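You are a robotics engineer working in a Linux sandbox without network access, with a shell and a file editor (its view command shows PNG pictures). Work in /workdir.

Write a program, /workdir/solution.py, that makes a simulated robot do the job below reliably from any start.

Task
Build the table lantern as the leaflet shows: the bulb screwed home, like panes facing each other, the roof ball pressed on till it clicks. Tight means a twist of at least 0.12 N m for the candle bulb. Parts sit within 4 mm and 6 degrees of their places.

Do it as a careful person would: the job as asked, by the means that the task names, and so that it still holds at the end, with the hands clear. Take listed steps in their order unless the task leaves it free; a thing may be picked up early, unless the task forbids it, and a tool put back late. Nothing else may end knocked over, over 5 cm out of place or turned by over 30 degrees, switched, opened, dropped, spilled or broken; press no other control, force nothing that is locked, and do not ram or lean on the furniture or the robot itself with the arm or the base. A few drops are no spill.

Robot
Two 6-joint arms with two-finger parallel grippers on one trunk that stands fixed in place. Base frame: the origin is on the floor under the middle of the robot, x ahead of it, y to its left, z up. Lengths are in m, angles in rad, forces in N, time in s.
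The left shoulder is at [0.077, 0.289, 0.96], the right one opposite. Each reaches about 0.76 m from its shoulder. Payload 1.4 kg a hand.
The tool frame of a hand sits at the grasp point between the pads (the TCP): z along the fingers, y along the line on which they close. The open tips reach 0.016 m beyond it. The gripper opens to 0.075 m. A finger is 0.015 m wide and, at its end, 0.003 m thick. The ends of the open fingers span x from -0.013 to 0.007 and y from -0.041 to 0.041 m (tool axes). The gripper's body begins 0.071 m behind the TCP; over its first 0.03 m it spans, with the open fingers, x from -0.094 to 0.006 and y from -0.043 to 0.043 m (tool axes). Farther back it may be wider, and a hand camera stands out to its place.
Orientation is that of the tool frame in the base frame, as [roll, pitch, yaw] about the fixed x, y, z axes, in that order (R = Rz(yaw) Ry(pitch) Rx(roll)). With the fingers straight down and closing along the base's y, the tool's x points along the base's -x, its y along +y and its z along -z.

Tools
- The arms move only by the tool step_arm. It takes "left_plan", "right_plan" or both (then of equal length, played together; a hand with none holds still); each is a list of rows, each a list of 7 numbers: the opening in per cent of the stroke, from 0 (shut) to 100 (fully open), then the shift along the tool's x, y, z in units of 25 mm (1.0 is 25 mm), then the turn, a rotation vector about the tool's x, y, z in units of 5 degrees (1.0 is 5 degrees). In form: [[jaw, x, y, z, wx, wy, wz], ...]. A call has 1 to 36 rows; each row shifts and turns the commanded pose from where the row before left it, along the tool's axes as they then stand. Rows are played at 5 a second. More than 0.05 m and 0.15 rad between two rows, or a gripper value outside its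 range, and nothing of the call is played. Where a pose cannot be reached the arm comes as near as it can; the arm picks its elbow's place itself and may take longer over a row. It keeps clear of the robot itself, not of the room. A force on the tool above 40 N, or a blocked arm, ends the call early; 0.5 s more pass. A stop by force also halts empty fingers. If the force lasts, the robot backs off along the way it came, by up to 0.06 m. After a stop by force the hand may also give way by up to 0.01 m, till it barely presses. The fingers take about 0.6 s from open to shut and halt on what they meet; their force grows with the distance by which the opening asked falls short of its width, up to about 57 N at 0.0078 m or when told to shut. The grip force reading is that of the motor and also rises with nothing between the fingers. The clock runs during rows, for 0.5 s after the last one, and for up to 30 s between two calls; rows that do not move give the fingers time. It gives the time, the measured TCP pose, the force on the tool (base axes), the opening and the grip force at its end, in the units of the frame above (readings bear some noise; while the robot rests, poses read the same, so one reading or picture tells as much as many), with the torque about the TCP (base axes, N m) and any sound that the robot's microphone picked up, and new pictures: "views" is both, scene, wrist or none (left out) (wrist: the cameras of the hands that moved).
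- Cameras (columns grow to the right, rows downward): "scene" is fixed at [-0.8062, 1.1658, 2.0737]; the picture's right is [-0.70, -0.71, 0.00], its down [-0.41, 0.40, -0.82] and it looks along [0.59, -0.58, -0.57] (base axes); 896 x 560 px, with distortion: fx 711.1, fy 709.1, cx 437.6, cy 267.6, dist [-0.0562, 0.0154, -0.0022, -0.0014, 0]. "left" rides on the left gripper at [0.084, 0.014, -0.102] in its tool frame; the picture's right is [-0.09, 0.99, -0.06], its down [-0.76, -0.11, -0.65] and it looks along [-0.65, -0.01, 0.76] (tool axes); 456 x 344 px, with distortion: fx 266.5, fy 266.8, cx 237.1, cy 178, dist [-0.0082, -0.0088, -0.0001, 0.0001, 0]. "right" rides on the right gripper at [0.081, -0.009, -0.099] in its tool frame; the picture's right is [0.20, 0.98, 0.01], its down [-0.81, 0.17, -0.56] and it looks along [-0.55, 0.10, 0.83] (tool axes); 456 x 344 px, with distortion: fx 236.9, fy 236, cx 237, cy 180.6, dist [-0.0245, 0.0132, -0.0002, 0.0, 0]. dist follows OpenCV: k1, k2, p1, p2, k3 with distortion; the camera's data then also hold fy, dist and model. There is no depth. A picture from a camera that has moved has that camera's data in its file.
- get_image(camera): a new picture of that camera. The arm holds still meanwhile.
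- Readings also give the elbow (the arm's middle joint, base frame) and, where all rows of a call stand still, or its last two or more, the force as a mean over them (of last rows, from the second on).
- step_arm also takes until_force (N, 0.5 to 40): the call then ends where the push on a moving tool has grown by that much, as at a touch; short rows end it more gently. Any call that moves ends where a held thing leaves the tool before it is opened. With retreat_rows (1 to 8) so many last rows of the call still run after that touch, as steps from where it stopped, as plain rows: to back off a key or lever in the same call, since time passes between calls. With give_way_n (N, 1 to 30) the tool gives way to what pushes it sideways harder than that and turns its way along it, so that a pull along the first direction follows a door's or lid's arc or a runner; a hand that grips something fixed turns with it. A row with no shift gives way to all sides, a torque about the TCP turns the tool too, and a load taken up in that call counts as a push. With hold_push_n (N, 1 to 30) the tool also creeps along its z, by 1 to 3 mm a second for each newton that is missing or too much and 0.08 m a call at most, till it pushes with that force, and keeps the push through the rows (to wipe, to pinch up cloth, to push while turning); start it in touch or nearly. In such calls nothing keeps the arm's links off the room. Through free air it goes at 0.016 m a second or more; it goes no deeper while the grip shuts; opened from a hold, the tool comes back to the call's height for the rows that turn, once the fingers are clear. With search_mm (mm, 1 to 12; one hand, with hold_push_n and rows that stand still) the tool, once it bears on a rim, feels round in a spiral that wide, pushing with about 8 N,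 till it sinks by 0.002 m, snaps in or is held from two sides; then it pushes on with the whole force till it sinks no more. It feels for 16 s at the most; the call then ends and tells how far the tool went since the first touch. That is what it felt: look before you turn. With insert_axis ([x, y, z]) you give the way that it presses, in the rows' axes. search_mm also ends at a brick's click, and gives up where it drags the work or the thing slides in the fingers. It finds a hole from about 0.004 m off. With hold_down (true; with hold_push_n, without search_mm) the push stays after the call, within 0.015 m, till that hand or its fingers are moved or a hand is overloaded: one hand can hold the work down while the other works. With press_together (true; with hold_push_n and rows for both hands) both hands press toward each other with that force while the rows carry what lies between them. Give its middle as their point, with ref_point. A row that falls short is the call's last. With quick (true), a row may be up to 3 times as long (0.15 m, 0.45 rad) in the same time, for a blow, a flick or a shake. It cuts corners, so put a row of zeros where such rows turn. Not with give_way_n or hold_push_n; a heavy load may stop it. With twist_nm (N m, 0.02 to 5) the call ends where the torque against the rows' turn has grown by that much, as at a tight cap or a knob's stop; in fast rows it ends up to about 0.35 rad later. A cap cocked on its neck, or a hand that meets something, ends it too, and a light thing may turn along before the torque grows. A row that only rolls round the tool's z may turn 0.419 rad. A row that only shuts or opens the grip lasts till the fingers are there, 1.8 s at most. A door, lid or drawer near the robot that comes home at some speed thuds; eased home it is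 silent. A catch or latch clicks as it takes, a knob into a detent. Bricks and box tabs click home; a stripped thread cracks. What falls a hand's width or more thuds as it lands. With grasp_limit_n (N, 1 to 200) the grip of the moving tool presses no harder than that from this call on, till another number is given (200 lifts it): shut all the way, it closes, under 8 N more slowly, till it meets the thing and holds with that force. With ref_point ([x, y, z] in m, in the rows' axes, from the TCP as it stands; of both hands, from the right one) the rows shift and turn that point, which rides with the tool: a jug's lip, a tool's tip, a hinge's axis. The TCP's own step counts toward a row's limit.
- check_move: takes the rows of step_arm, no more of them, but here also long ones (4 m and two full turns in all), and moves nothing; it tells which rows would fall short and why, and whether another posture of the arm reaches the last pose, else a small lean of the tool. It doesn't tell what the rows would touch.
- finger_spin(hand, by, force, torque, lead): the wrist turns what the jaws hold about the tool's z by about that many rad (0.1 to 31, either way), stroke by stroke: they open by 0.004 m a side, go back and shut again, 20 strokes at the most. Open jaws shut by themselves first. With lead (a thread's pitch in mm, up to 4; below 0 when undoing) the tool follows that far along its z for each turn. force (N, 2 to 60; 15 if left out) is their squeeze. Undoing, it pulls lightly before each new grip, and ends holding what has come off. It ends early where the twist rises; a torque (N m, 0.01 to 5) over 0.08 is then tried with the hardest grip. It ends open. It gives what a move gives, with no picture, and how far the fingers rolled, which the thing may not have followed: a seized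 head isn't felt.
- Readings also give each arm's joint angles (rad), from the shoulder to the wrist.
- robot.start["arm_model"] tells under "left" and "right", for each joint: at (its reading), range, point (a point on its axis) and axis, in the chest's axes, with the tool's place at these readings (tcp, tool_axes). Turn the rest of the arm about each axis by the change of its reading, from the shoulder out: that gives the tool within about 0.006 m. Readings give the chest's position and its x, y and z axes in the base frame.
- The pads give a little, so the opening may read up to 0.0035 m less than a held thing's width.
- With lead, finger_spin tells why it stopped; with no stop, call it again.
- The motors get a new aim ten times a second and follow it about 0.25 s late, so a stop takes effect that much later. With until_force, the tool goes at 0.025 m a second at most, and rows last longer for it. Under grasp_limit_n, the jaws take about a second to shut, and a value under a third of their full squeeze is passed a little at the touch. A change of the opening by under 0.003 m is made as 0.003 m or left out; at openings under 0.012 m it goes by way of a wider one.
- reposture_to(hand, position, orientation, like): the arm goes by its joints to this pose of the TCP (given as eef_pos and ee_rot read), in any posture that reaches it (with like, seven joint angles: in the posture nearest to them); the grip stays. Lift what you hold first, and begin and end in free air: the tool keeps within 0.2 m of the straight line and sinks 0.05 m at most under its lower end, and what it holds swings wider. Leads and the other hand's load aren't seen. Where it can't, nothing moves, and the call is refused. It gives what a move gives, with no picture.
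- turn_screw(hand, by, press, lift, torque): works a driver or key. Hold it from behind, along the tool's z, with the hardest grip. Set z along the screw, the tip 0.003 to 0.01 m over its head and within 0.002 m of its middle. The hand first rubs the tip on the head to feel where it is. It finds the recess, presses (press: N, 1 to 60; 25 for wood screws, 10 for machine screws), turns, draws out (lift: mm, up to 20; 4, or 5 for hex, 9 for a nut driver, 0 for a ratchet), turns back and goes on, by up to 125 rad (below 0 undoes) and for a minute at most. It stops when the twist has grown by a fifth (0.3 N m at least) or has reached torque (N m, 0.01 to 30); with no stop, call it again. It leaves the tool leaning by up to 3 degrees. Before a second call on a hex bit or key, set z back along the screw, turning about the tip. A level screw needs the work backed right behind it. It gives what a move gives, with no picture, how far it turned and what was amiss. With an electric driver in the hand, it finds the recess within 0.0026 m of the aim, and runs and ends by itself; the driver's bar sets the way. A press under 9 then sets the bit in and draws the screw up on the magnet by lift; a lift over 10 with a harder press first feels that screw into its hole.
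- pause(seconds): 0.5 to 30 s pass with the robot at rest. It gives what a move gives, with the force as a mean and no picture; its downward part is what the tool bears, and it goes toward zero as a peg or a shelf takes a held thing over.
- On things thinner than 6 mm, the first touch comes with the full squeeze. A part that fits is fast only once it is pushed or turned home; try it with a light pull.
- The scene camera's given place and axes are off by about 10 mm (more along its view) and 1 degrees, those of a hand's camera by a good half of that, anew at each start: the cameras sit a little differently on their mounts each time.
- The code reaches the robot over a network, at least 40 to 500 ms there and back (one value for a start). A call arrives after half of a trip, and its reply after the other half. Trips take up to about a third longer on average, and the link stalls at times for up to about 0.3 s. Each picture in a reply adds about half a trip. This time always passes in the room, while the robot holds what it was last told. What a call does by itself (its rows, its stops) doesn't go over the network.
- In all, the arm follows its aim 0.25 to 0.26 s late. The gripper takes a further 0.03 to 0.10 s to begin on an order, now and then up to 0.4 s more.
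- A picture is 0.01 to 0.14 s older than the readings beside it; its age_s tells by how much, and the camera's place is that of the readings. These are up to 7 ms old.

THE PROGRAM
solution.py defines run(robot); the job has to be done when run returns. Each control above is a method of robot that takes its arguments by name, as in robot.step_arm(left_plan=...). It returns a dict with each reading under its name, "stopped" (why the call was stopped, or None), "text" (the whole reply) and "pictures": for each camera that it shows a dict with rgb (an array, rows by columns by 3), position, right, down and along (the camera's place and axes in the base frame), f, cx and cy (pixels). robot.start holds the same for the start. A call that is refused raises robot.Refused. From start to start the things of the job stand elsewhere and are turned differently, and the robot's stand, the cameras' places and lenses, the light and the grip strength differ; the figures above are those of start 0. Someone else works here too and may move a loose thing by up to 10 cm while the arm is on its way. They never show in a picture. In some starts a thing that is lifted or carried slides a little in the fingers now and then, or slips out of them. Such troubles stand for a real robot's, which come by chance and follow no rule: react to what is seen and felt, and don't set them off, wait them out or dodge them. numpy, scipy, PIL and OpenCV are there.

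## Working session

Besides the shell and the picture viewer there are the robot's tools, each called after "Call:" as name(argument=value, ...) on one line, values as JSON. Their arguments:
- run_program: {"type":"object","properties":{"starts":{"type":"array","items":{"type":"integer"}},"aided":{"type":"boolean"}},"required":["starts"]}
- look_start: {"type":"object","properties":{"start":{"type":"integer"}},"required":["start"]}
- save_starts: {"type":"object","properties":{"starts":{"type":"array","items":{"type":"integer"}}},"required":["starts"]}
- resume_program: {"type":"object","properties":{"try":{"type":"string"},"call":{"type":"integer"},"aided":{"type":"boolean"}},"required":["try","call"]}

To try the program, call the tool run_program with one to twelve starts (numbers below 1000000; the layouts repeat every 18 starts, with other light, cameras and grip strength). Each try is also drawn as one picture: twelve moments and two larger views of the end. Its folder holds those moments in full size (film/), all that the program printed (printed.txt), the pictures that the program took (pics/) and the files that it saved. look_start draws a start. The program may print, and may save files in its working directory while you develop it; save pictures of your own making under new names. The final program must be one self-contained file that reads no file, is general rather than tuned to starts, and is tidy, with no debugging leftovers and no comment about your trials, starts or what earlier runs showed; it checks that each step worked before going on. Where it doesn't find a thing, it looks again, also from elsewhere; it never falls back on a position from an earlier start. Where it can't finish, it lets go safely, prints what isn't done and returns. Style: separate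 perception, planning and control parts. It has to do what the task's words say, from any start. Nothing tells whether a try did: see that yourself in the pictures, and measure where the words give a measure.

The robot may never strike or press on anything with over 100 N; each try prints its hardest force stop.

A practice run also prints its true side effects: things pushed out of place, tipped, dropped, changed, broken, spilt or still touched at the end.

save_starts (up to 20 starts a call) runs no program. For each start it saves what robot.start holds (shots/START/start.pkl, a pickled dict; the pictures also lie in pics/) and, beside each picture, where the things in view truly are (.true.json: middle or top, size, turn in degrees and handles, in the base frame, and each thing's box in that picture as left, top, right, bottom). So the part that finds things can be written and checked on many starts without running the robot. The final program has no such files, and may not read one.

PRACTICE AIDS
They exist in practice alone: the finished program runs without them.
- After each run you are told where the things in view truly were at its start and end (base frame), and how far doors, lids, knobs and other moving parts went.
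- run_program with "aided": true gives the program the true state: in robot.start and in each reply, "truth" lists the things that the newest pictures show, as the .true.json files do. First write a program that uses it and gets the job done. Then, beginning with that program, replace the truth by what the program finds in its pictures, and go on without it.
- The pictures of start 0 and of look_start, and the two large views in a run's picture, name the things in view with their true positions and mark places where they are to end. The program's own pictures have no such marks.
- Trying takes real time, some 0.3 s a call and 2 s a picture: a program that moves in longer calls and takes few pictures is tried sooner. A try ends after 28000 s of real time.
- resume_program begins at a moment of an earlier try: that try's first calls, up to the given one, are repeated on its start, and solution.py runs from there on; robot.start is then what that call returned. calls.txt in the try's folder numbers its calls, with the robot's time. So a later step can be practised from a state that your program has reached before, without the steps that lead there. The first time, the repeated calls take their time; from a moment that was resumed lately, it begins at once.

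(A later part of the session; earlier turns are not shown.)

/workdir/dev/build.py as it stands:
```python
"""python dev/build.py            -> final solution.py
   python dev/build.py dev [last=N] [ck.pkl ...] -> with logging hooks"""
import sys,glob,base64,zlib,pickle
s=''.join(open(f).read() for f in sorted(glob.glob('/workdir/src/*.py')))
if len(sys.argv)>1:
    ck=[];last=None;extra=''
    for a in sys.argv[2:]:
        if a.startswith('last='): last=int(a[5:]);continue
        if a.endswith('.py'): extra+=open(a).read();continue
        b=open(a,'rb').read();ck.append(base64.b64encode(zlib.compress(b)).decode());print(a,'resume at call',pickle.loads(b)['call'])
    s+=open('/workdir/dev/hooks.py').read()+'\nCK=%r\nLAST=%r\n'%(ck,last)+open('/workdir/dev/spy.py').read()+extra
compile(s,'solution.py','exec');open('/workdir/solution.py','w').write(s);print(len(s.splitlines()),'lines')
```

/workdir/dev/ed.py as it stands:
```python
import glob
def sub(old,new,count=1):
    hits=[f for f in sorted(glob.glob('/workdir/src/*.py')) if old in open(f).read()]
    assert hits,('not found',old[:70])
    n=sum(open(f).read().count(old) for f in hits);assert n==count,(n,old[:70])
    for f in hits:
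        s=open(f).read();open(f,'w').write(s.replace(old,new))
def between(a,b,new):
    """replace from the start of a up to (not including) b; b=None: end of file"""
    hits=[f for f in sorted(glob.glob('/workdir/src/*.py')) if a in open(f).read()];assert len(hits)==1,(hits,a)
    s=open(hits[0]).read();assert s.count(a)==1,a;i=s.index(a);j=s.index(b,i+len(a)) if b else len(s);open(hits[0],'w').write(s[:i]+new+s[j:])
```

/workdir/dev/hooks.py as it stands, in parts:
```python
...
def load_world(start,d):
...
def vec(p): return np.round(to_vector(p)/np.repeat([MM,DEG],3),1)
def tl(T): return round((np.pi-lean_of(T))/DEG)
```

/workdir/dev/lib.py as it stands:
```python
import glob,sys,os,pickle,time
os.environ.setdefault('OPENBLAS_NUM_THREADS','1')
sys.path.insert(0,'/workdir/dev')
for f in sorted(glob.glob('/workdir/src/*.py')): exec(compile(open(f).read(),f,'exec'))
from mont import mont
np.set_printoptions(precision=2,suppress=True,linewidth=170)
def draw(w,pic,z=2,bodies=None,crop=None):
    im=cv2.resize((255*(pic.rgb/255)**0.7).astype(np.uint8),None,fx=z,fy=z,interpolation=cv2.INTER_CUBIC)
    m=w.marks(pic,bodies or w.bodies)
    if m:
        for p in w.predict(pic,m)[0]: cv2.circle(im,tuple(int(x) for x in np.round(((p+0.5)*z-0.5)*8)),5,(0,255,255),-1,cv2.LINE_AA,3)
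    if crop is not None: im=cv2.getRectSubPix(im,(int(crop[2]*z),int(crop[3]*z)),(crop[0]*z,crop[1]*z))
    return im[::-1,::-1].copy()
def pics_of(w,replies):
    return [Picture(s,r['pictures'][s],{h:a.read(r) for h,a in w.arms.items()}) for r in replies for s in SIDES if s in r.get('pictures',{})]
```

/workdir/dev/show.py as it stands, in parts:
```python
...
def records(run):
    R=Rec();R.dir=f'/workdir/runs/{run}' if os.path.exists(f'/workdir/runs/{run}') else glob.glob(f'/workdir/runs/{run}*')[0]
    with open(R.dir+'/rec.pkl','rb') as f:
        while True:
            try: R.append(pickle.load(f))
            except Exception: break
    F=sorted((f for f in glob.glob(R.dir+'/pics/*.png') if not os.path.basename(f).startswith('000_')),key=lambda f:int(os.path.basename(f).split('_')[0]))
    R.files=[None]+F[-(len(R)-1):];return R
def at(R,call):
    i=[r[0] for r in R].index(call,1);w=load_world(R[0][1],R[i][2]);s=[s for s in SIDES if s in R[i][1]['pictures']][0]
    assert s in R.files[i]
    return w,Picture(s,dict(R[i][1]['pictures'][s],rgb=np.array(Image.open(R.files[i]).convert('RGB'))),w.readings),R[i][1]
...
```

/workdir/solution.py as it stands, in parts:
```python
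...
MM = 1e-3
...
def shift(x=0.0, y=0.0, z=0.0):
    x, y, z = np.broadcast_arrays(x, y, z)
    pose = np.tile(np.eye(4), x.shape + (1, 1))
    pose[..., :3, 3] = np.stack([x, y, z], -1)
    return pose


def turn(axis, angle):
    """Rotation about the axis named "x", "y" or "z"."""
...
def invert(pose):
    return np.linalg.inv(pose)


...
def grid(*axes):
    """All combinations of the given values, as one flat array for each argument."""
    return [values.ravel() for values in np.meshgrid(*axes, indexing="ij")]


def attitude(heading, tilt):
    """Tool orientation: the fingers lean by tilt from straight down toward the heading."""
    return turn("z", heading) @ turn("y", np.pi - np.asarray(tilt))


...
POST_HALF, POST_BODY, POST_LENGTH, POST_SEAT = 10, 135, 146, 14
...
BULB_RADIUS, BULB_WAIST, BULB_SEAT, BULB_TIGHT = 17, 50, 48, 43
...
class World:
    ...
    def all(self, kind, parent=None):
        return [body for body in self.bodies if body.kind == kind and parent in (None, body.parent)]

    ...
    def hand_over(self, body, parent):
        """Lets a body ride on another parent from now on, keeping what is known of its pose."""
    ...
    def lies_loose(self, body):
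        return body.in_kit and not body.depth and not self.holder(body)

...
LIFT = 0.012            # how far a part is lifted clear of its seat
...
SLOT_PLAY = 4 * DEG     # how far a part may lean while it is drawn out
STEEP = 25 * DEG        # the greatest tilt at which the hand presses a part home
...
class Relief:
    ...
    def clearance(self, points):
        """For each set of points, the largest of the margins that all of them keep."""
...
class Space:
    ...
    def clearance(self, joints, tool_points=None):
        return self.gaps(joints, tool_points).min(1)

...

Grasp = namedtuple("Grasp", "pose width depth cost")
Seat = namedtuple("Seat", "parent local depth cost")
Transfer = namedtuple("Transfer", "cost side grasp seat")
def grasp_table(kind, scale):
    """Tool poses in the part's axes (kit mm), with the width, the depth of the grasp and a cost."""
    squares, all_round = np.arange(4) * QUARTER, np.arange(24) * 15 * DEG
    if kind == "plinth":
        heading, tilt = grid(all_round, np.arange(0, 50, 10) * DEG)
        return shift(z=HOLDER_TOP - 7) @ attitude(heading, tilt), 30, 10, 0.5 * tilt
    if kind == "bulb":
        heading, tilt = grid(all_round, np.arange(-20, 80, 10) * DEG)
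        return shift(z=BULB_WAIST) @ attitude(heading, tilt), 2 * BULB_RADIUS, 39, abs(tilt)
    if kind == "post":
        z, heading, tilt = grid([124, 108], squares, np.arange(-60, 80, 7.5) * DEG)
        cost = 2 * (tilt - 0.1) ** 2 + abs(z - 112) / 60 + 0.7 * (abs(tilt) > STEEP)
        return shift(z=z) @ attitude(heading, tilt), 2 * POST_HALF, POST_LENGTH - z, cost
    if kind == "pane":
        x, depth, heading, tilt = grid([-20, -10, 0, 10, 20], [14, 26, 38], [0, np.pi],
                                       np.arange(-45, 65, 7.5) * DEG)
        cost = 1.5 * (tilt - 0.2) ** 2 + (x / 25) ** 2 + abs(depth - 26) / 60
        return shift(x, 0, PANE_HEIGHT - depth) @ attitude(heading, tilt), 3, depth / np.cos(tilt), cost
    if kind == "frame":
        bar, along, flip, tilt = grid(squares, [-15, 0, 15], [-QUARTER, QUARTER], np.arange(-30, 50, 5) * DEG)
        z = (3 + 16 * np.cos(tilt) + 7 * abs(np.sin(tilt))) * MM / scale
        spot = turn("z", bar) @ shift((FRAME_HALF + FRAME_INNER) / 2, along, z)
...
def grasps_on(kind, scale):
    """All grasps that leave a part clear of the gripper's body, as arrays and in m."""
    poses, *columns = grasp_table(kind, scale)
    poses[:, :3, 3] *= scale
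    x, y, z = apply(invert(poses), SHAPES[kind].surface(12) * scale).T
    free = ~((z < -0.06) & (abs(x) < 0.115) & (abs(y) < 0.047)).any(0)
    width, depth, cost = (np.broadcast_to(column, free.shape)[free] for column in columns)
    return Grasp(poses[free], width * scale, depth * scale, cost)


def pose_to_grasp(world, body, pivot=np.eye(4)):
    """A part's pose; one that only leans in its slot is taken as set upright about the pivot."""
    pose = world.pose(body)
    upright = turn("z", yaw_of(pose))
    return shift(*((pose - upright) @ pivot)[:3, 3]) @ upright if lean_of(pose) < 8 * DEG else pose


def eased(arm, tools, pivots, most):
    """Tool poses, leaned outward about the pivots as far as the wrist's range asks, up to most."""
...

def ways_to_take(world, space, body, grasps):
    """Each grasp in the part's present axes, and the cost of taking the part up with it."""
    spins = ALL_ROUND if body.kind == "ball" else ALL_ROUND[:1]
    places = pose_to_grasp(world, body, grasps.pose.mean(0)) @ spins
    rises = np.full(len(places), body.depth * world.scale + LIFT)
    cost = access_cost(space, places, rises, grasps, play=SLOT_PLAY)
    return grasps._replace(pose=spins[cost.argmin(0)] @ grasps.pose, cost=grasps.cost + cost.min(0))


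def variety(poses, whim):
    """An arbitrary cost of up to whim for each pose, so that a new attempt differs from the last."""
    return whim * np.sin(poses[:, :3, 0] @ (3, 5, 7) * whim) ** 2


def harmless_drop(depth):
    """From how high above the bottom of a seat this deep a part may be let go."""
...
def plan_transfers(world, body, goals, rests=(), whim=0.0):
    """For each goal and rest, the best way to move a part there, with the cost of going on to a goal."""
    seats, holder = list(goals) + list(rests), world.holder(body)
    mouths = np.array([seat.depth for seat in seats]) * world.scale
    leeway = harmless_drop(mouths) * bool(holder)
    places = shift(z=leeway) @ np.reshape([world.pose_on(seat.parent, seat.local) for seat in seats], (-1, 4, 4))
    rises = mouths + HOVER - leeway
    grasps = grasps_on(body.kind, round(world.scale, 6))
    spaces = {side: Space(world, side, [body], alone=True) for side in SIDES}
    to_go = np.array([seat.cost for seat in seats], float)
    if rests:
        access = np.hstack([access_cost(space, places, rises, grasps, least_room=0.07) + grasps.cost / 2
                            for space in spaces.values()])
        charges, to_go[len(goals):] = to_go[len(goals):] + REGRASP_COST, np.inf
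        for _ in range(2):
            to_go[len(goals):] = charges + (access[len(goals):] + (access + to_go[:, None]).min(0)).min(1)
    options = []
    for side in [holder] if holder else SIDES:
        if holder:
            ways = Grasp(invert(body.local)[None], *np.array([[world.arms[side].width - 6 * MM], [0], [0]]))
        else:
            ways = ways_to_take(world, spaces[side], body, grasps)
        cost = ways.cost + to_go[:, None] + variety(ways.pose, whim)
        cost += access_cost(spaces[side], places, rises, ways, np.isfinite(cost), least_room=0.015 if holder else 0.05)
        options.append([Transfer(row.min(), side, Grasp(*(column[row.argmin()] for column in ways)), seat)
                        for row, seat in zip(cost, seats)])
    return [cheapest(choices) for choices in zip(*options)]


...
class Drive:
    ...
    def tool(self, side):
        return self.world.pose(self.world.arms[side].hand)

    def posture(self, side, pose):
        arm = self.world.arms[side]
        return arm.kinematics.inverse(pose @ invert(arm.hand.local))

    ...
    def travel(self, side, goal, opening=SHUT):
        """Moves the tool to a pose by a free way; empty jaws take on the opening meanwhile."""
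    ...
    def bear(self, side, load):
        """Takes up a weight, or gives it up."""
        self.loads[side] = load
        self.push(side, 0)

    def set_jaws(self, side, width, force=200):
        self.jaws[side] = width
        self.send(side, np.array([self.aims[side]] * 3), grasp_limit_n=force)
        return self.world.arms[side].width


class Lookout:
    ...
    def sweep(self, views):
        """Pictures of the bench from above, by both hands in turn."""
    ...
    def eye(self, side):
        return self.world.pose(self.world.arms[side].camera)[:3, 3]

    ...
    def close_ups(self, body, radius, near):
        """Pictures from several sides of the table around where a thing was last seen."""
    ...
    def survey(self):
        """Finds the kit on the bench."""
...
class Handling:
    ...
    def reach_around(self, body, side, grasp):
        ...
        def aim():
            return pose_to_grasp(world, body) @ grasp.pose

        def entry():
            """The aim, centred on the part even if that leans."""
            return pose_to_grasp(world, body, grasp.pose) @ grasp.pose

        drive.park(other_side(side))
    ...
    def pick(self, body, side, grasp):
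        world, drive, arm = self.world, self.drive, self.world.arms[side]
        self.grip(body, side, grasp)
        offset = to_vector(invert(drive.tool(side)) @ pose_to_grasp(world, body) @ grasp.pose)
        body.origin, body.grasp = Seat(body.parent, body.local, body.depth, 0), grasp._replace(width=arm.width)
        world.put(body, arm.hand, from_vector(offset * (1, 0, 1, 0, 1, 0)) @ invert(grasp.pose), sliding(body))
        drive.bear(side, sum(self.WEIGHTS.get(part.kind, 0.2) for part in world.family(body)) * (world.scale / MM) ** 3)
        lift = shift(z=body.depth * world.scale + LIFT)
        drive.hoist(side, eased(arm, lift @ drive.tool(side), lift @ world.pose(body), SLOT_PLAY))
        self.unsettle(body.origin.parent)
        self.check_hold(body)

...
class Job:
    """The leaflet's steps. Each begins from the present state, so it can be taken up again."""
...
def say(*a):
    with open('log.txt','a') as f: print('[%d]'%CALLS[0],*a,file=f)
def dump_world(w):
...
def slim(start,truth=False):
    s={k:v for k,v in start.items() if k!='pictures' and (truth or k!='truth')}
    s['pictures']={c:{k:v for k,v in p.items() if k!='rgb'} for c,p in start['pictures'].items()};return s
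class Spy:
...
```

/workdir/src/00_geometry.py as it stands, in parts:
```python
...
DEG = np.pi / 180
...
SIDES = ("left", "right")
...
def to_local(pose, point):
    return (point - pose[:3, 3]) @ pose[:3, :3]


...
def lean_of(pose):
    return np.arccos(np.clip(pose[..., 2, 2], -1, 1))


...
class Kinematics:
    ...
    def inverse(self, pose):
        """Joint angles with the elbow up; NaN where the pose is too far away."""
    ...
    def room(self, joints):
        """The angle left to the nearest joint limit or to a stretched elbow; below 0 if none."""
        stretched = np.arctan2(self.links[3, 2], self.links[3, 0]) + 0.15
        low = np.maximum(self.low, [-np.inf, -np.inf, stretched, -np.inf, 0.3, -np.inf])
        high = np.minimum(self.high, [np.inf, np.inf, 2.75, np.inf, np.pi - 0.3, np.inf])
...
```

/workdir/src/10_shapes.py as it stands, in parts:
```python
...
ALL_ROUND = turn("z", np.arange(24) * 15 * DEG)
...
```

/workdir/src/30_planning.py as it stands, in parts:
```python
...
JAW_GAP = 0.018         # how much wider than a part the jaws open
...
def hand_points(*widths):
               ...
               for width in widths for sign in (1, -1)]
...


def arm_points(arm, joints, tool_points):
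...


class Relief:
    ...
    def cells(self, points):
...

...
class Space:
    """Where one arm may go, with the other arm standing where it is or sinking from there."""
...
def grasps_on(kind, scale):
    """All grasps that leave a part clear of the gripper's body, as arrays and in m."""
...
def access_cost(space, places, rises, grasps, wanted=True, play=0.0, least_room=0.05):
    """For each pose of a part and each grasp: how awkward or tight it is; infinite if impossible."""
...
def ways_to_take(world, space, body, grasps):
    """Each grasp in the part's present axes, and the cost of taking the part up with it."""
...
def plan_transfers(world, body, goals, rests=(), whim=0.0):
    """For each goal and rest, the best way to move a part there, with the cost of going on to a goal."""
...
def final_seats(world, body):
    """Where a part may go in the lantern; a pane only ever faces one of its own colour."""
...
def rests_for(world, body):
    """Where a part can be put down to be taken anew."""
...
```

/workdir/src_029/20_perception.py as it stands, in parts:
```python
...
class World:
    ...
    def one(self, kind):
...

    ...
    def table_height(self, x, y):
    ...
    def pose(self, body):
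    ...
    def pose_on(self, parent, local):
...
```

View /workdir/runs/030_start40/film.png

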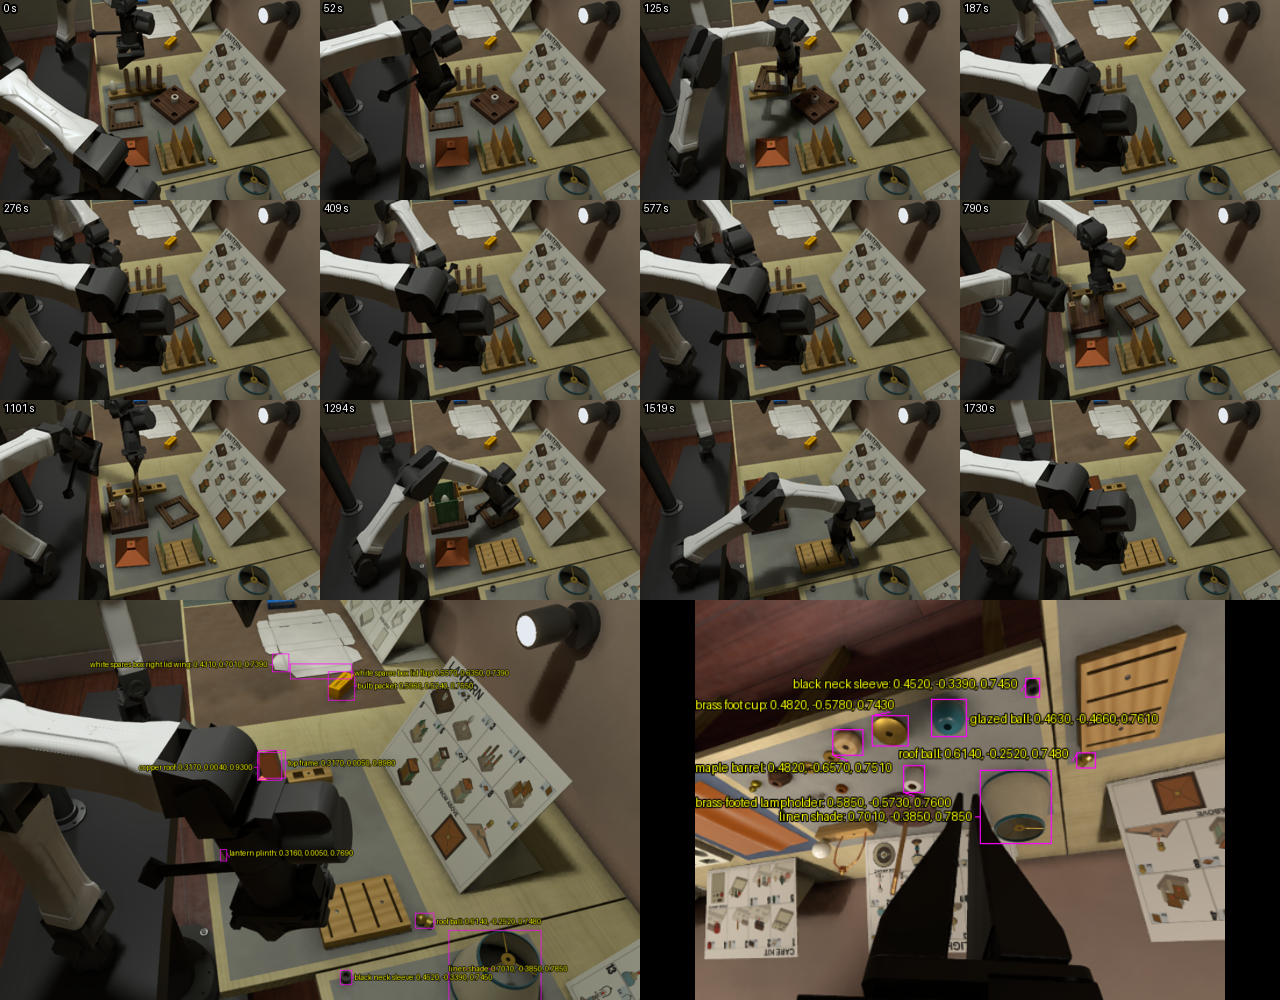

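```bash
cd /workdir/dev && cat > t19.py <<'E'
from show import *
R=records('030_start40');w,p,r=at(R,600);c=pickle.load(open(R.dir+'/ck14.pkl','rb'));w=load_world(c['start'],c['world'])
b=w.one('ball');G=grasps_on('ball',round(w.scale,6));print(vec(w.pose(b)),w.pose(b)[:3,2],b.lost,to_local(w.pose(w.one('pane rack')),w.pose(b)[:3,3]))
for side in SIDES:
    sp=Space(w,side,[b],alone=True);ways=ways_to_take(w,sp,b,G);ok=np.isfinite(ways.cost)
    print(side,ok.sum(),[(round(lean_of(p)/DEG),round(wd*1e3),round(c,1)) for p,wd,c in zip(ways.pose[ok],ways.width[ok],ways.cost[ok])][:40])
goals=final_seats(w,b);rests=rests_for(w,b);print(len(goals),len(rests))
for side in SIDES:
    sp=Space(w,side,[b],alone=True)
    pl=np.array([w.pose_on(s.parent,s.local) for s in goals]);a=access_cost(sp,pl,np.full(len(pl),0.03),G,least_room=0.07);ok=np.isfinite(a.min(0));print(side,'goal grasps',sorted({round(lean_of(p)/DEG) for p in G.pose[ok]}))
    pl=np.array([w.pose_on(s.parent,s.local) for s in rests]);a2=access_cost(sp,pl,np.full(len(pl),0.018),G,least_room=0.07);print('rests usable',np.isfinite(a2.min(1)).sum(),'to goal',np.isfinite(a2[:,ok].min(1)).sum())
P=plan_transfers(w,b,goals,rests);print(sorted(round(p.cost,1) for p in P)[:5])
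E
python t19.py
```

```text
[ 623.9 -258.4  740.1 -101.    33.8  110.6] [-0.8   0.59  0.09] False [ 0.12 -0.06  0.01]
left 0 []
right 0 []
24 144
left goal grasps [95, 100, 105, 110, 115, 120, 125, 130, 135, 140, 145, 150, 155, 160, 165, 170, 175]
rests usable 89 to goal 24
right goal grasps [95, 100, 105, 110, 115, 120, 125, 130, 135, 140, 145, 150, 155, 160, 165, 170]
rests usable 104 to goal 38
[np.float64(inf), np.float64(inf), np.float64(inf), np.float64(inf), np.float64(inf)]
```

```bash
cd /workdir/dev && cat >> t19.py <<'E'
print('height over table',(w.pose(b)[2,3]-w.table_height(*w.pose(b)[:2,3]))*1e3,b.local[2,3]*1e3,vec(w.table.local),w.scale)
side='right';sp=Space(w,side,[b],alone=True);arm=w.arms[side]
places=w.pose(b)@ALL_ROUND;T=(places[:,None]@G.pose).reshape(-1,4,4);J=arm.kinematics.inverse(T);ok=arm.room(J)>0.05;print(ok.sum())
pts=hand_points(G.width.max()+JAW_GAP);A=arm_points(arm,J[ok],pts);cells=sp.relief.cells(A);gap=(A[...,2]-sp.relief.heights[cells[...,0],cells[...,1]]);m=gap.min(1);o=np.argsort(-m)[:5]
for i in o: print(round(m[i]*1e3,1),tl(T[ok][i]),A[i,gap[i].argmin()],gap[i].argmin(),len(pts))
E
python t19.py | tail -7; grep -n "BALL_\|LYING_BALL" ../src/10_shapes.py
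```

```text
height over table 9.151790886229861 9.151821432208113 [ -0.    0.  738.8   0.    0.7   0. ] 0.0010343470163243808
1540
1.1 15 [ 0.59 -0.26  0.73] 995 1504
1.1 15 [ 0.59 -0.26  0.73] 995 1504
0.6 17 [ 0.59 -0.26  0.73] 995 1504
0.6 17 [ 0.59 -0.26  0.73] 995 1504
-1.0 21 [ 0.58 -0.26  0.75] 1028 1504
14:BALL_RADIUS, BALL_MIDDLE = 10.1, 19
23:LYING_BALL = shift(z=10) @ turn("y", 85.5 * DEG) @ shift(z=-14.5)
```

```bash
cd /workdir && cp -r src src_030 && cd dev && cat > e2.py <<'E'
from ed import *
sub('''Grasp = namedtuple("Grasp", "pose width depth cost")
''','''# With a skew, the open jaws stand turned against the part, which yields to them as they shut.
Grasp = namedtuple("Grasp", "pose width depth cost skew", defaults=[np.eye(4)])
''')
sub('''        heading, tilt = grid(all_round, np.arange(-20, 80, 10) * DEG)
        return shift(z=BULB_WAIST) @ attitude(heading, tilt), 2 * BULB_RADIUS, 39, abs(tilt)
    if kind == "post":
        z, heading, tilt = grid([124, 108], squares, np.arange(-60, 80, 7.5) * DEG)
        cost = 2 * (tilt - 0.1) ** 2 + abs(z - 112) / 60 + 0.7 * (abs(tilt) > STEEP)
        return shift(z=z) @ attitude(heading, tilt), 2 * POST_HALF, POST_LENGTH - z, cost
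''','''        heading, tilt = grid(all_round, np.arange(-60, 90, 10) * DEG)
        poses = shift(z=BULB_WAIST) @ attitude(heading, tilt) @ shift(z=-6 * (abs(tilt) > 0.6))
        return poses, 2 * BULB_RADIUS, 39, abs(tilt) + (tilt < -0.4)
    if kind == "post":
        z, ahead, heading, tilt = grid([124, 108], [0, 13], squares, np.arange(-60, 80, 7.5) * DEG)
        cost = 2 * (tilt - 0.1) ** 2 + abs(z - 112) / 60 + 0.7 * (abs(tilt) > STEEP) + ahead / 8
        poses = shift(z=z) @ attitude(heading, tilt) @ shift(z=-ahead * MM / scale)
        return poses, 2 * POST_HALF, POST_LENGTH - z, cost
''')
sub('''    return Grasp(poses[free], width * scale, depth * scale, cost)
''','''    return Grasp(poses[free], width * scale, depth * scale, cost, shift(0 * cost))
''')
between('''def ways_to_take(''','''def variety(''','''def ways_to_take(world, space, body, grasps):
    """Each grasp in the part's present axes, and the cost of taking the part up with it."""
    spins = ALL_ROUND if body.kind == "ball" else ALL_ROUND[:1]
    places = pose_to_grasp(world, body, grasps.pose.mean(0)) @ spins
    rises = np.full(len(places), body.depth * world.scale + LIFT)
    axis = {"ball": "z", "pane": "x"}.get(body.kind) if world.lies_loose(body) else None
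    angles = np.array([0, 20, -20, 35, -35] if axis else [0]) * DEG
    skews = turn(axis or "z", angles)
    cost = np.concatenate([access_cost(space, places, rises, grasps._replace(pose=grasps.pose @ skew), play=SLOT_PLAY)
                           + 8 * abs(angle) for angle, skew in zip(angles, skews)])
    skew, spin = np.divmod(cost.argmin(0), len(spins))
    return grasps._replace(pose=spins[spin] @ grasps.pose, cost=grasps.cost + cost.min(0), skew=skews[skew])


''')
sub('''            ways = Grasp(invert(body.local)[None], *np.array([[world.arms[side].width - 6 * MM], [0], [0]]))
''','''            present = Grasp(invert(body.local), world.arms[side].width - 6 * MM, 0, 0)
            ways = Grasp(*(np.array([value], float) for value in present))
''')
sub('''            return pose_to_grasp(world, body) @ grasp.pose

''','''            return pose_to_grasp(world, body) @ grasp.pose @ grasp.skew

''')
sub('''            return pose_to_grasp(world, body, grasp.pose) @ grasp.pose
''','''            return pose_to_grasp(world, body, grasp.pose) @ grasp.pose @ grasp.skew
''')
sub('''pose_to_grasp(world, body) @ grasp.pose)
        body.origin''','''pose_to_grasp(world, body) @ grasp.pose @ grasp.skew)
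        body.origin''')
E
python e2.py; python t19.py | head -9 | cut -c1-200; cat > x_drop.py <<'E'

def run(robot):
    spy=Spy(robot);job=Job(spy);job.first=slim(spy.start);w=spy.world=job.world;d=spy.drive=job.drive
    with open('rec.pkl','wb') as o: pickle.dump((CALLS[0],job.first,dump_world(w)),o)
    job.lookout.survey();rng=np.random.default_rng(int(w.scale*1e9))
    P=w.pose(w.one('plinth'));goal=np.array([0.38,P[1,3]])
    for kind in ('pane','post',['bulb','roof','frame'][rng.integers(3)]):
      try:
        for b in rng.permutation(w.all(kind)):
            o=[]
            for side in SIDES:
                ways=ways_to_take(w,Space(w,side,[b],alone=True),b,grasps_on(kind,round(w.scale,6)));i=ways.cost.argmin();o.append((ways.cost[i],side,Grasp(*(c[i] for c in ways))))
            c,side,g=min(o,key=lambda x:x[0])
            if np.isfinite(c): break
        job.handling.pick(b,side,g);T=d.tool(side);f=rng.uniform(0.1,0.7)
        to=shift(*(goal-T[:2,3])*f,0)@T
        if kind in('roof','frame'): to=shift(*rng.normal(size=2)*0.04+(0.04,0),0)@T
        sp=Space(w,side)
        for h in np.arange(0.03,0.25,0.02):
            V=shift(z=h)@to;V=eased(w.arms[side],V,V,20*DEG)
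            if sp.clearance(d.posture(side,V)[None])>0.02: break
        d.travel(side,V);w.hand_over(b,w.table);d.set_jaws(side,g.width+0.012);d.bear(side,0);b.lost=True;b.depth=0
        say('DROP',kind,vec(w.pose(b)));job.lookout.close_ups(b,0.08,0.28);say('DROPPED',kind,w.bodies.index(b))
      except Setback as e: say('fail',e)
    job.lookout.sweep(job.lookout.OVERVIEWS[:3])
E
cd ..; python dev/build.py dev dev/x_drop.py; tail -3 solution.py
```

```text
[ 623.9 -258.4  740.1 -101.    33.8  110.6] [-0.8   0.59  0.09] False [ 0.12 -0.06  0.01]
left 0 []
right 12 [(100, 21, np.float64(7.5)), (105, 21, np.float64(5.9)), (110, 21, np.float64(5.9)), (115, 21, np.float64(5.9)), (120, 21, np.float64(5.9)), (125, 21, np.float64(8.0)), (100, 21, np.float64(7
24 144
left goal grasps [95, 100, 105, 110, 115, 120, 125, 130, 135, 140, 145, 150, 155, 160, 165, 170, 175]
rests usable 89 to goal 24
right goal grasps [95, 100, 105, 110, 115, 120, 125, 130, 135, 140, 145, 150, 155, 160, 165, 170]
rests usable 104 to goal 38
[np.float64(6.7), np.float64(6.7), np.float64(9.8), np.float64(12.8), np.float64(12.9)]
2669 lines
        say('DROP',kind,vec(w.pose(b)));job.lookout.close_ups(b,0.08,0.28);say('DROPPED',kind,w.bodies.index(b))
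      except Setback as e: say('fail',e)
    job.lookout.sweep(job.lookout.OVERVIEWS[:3])
```

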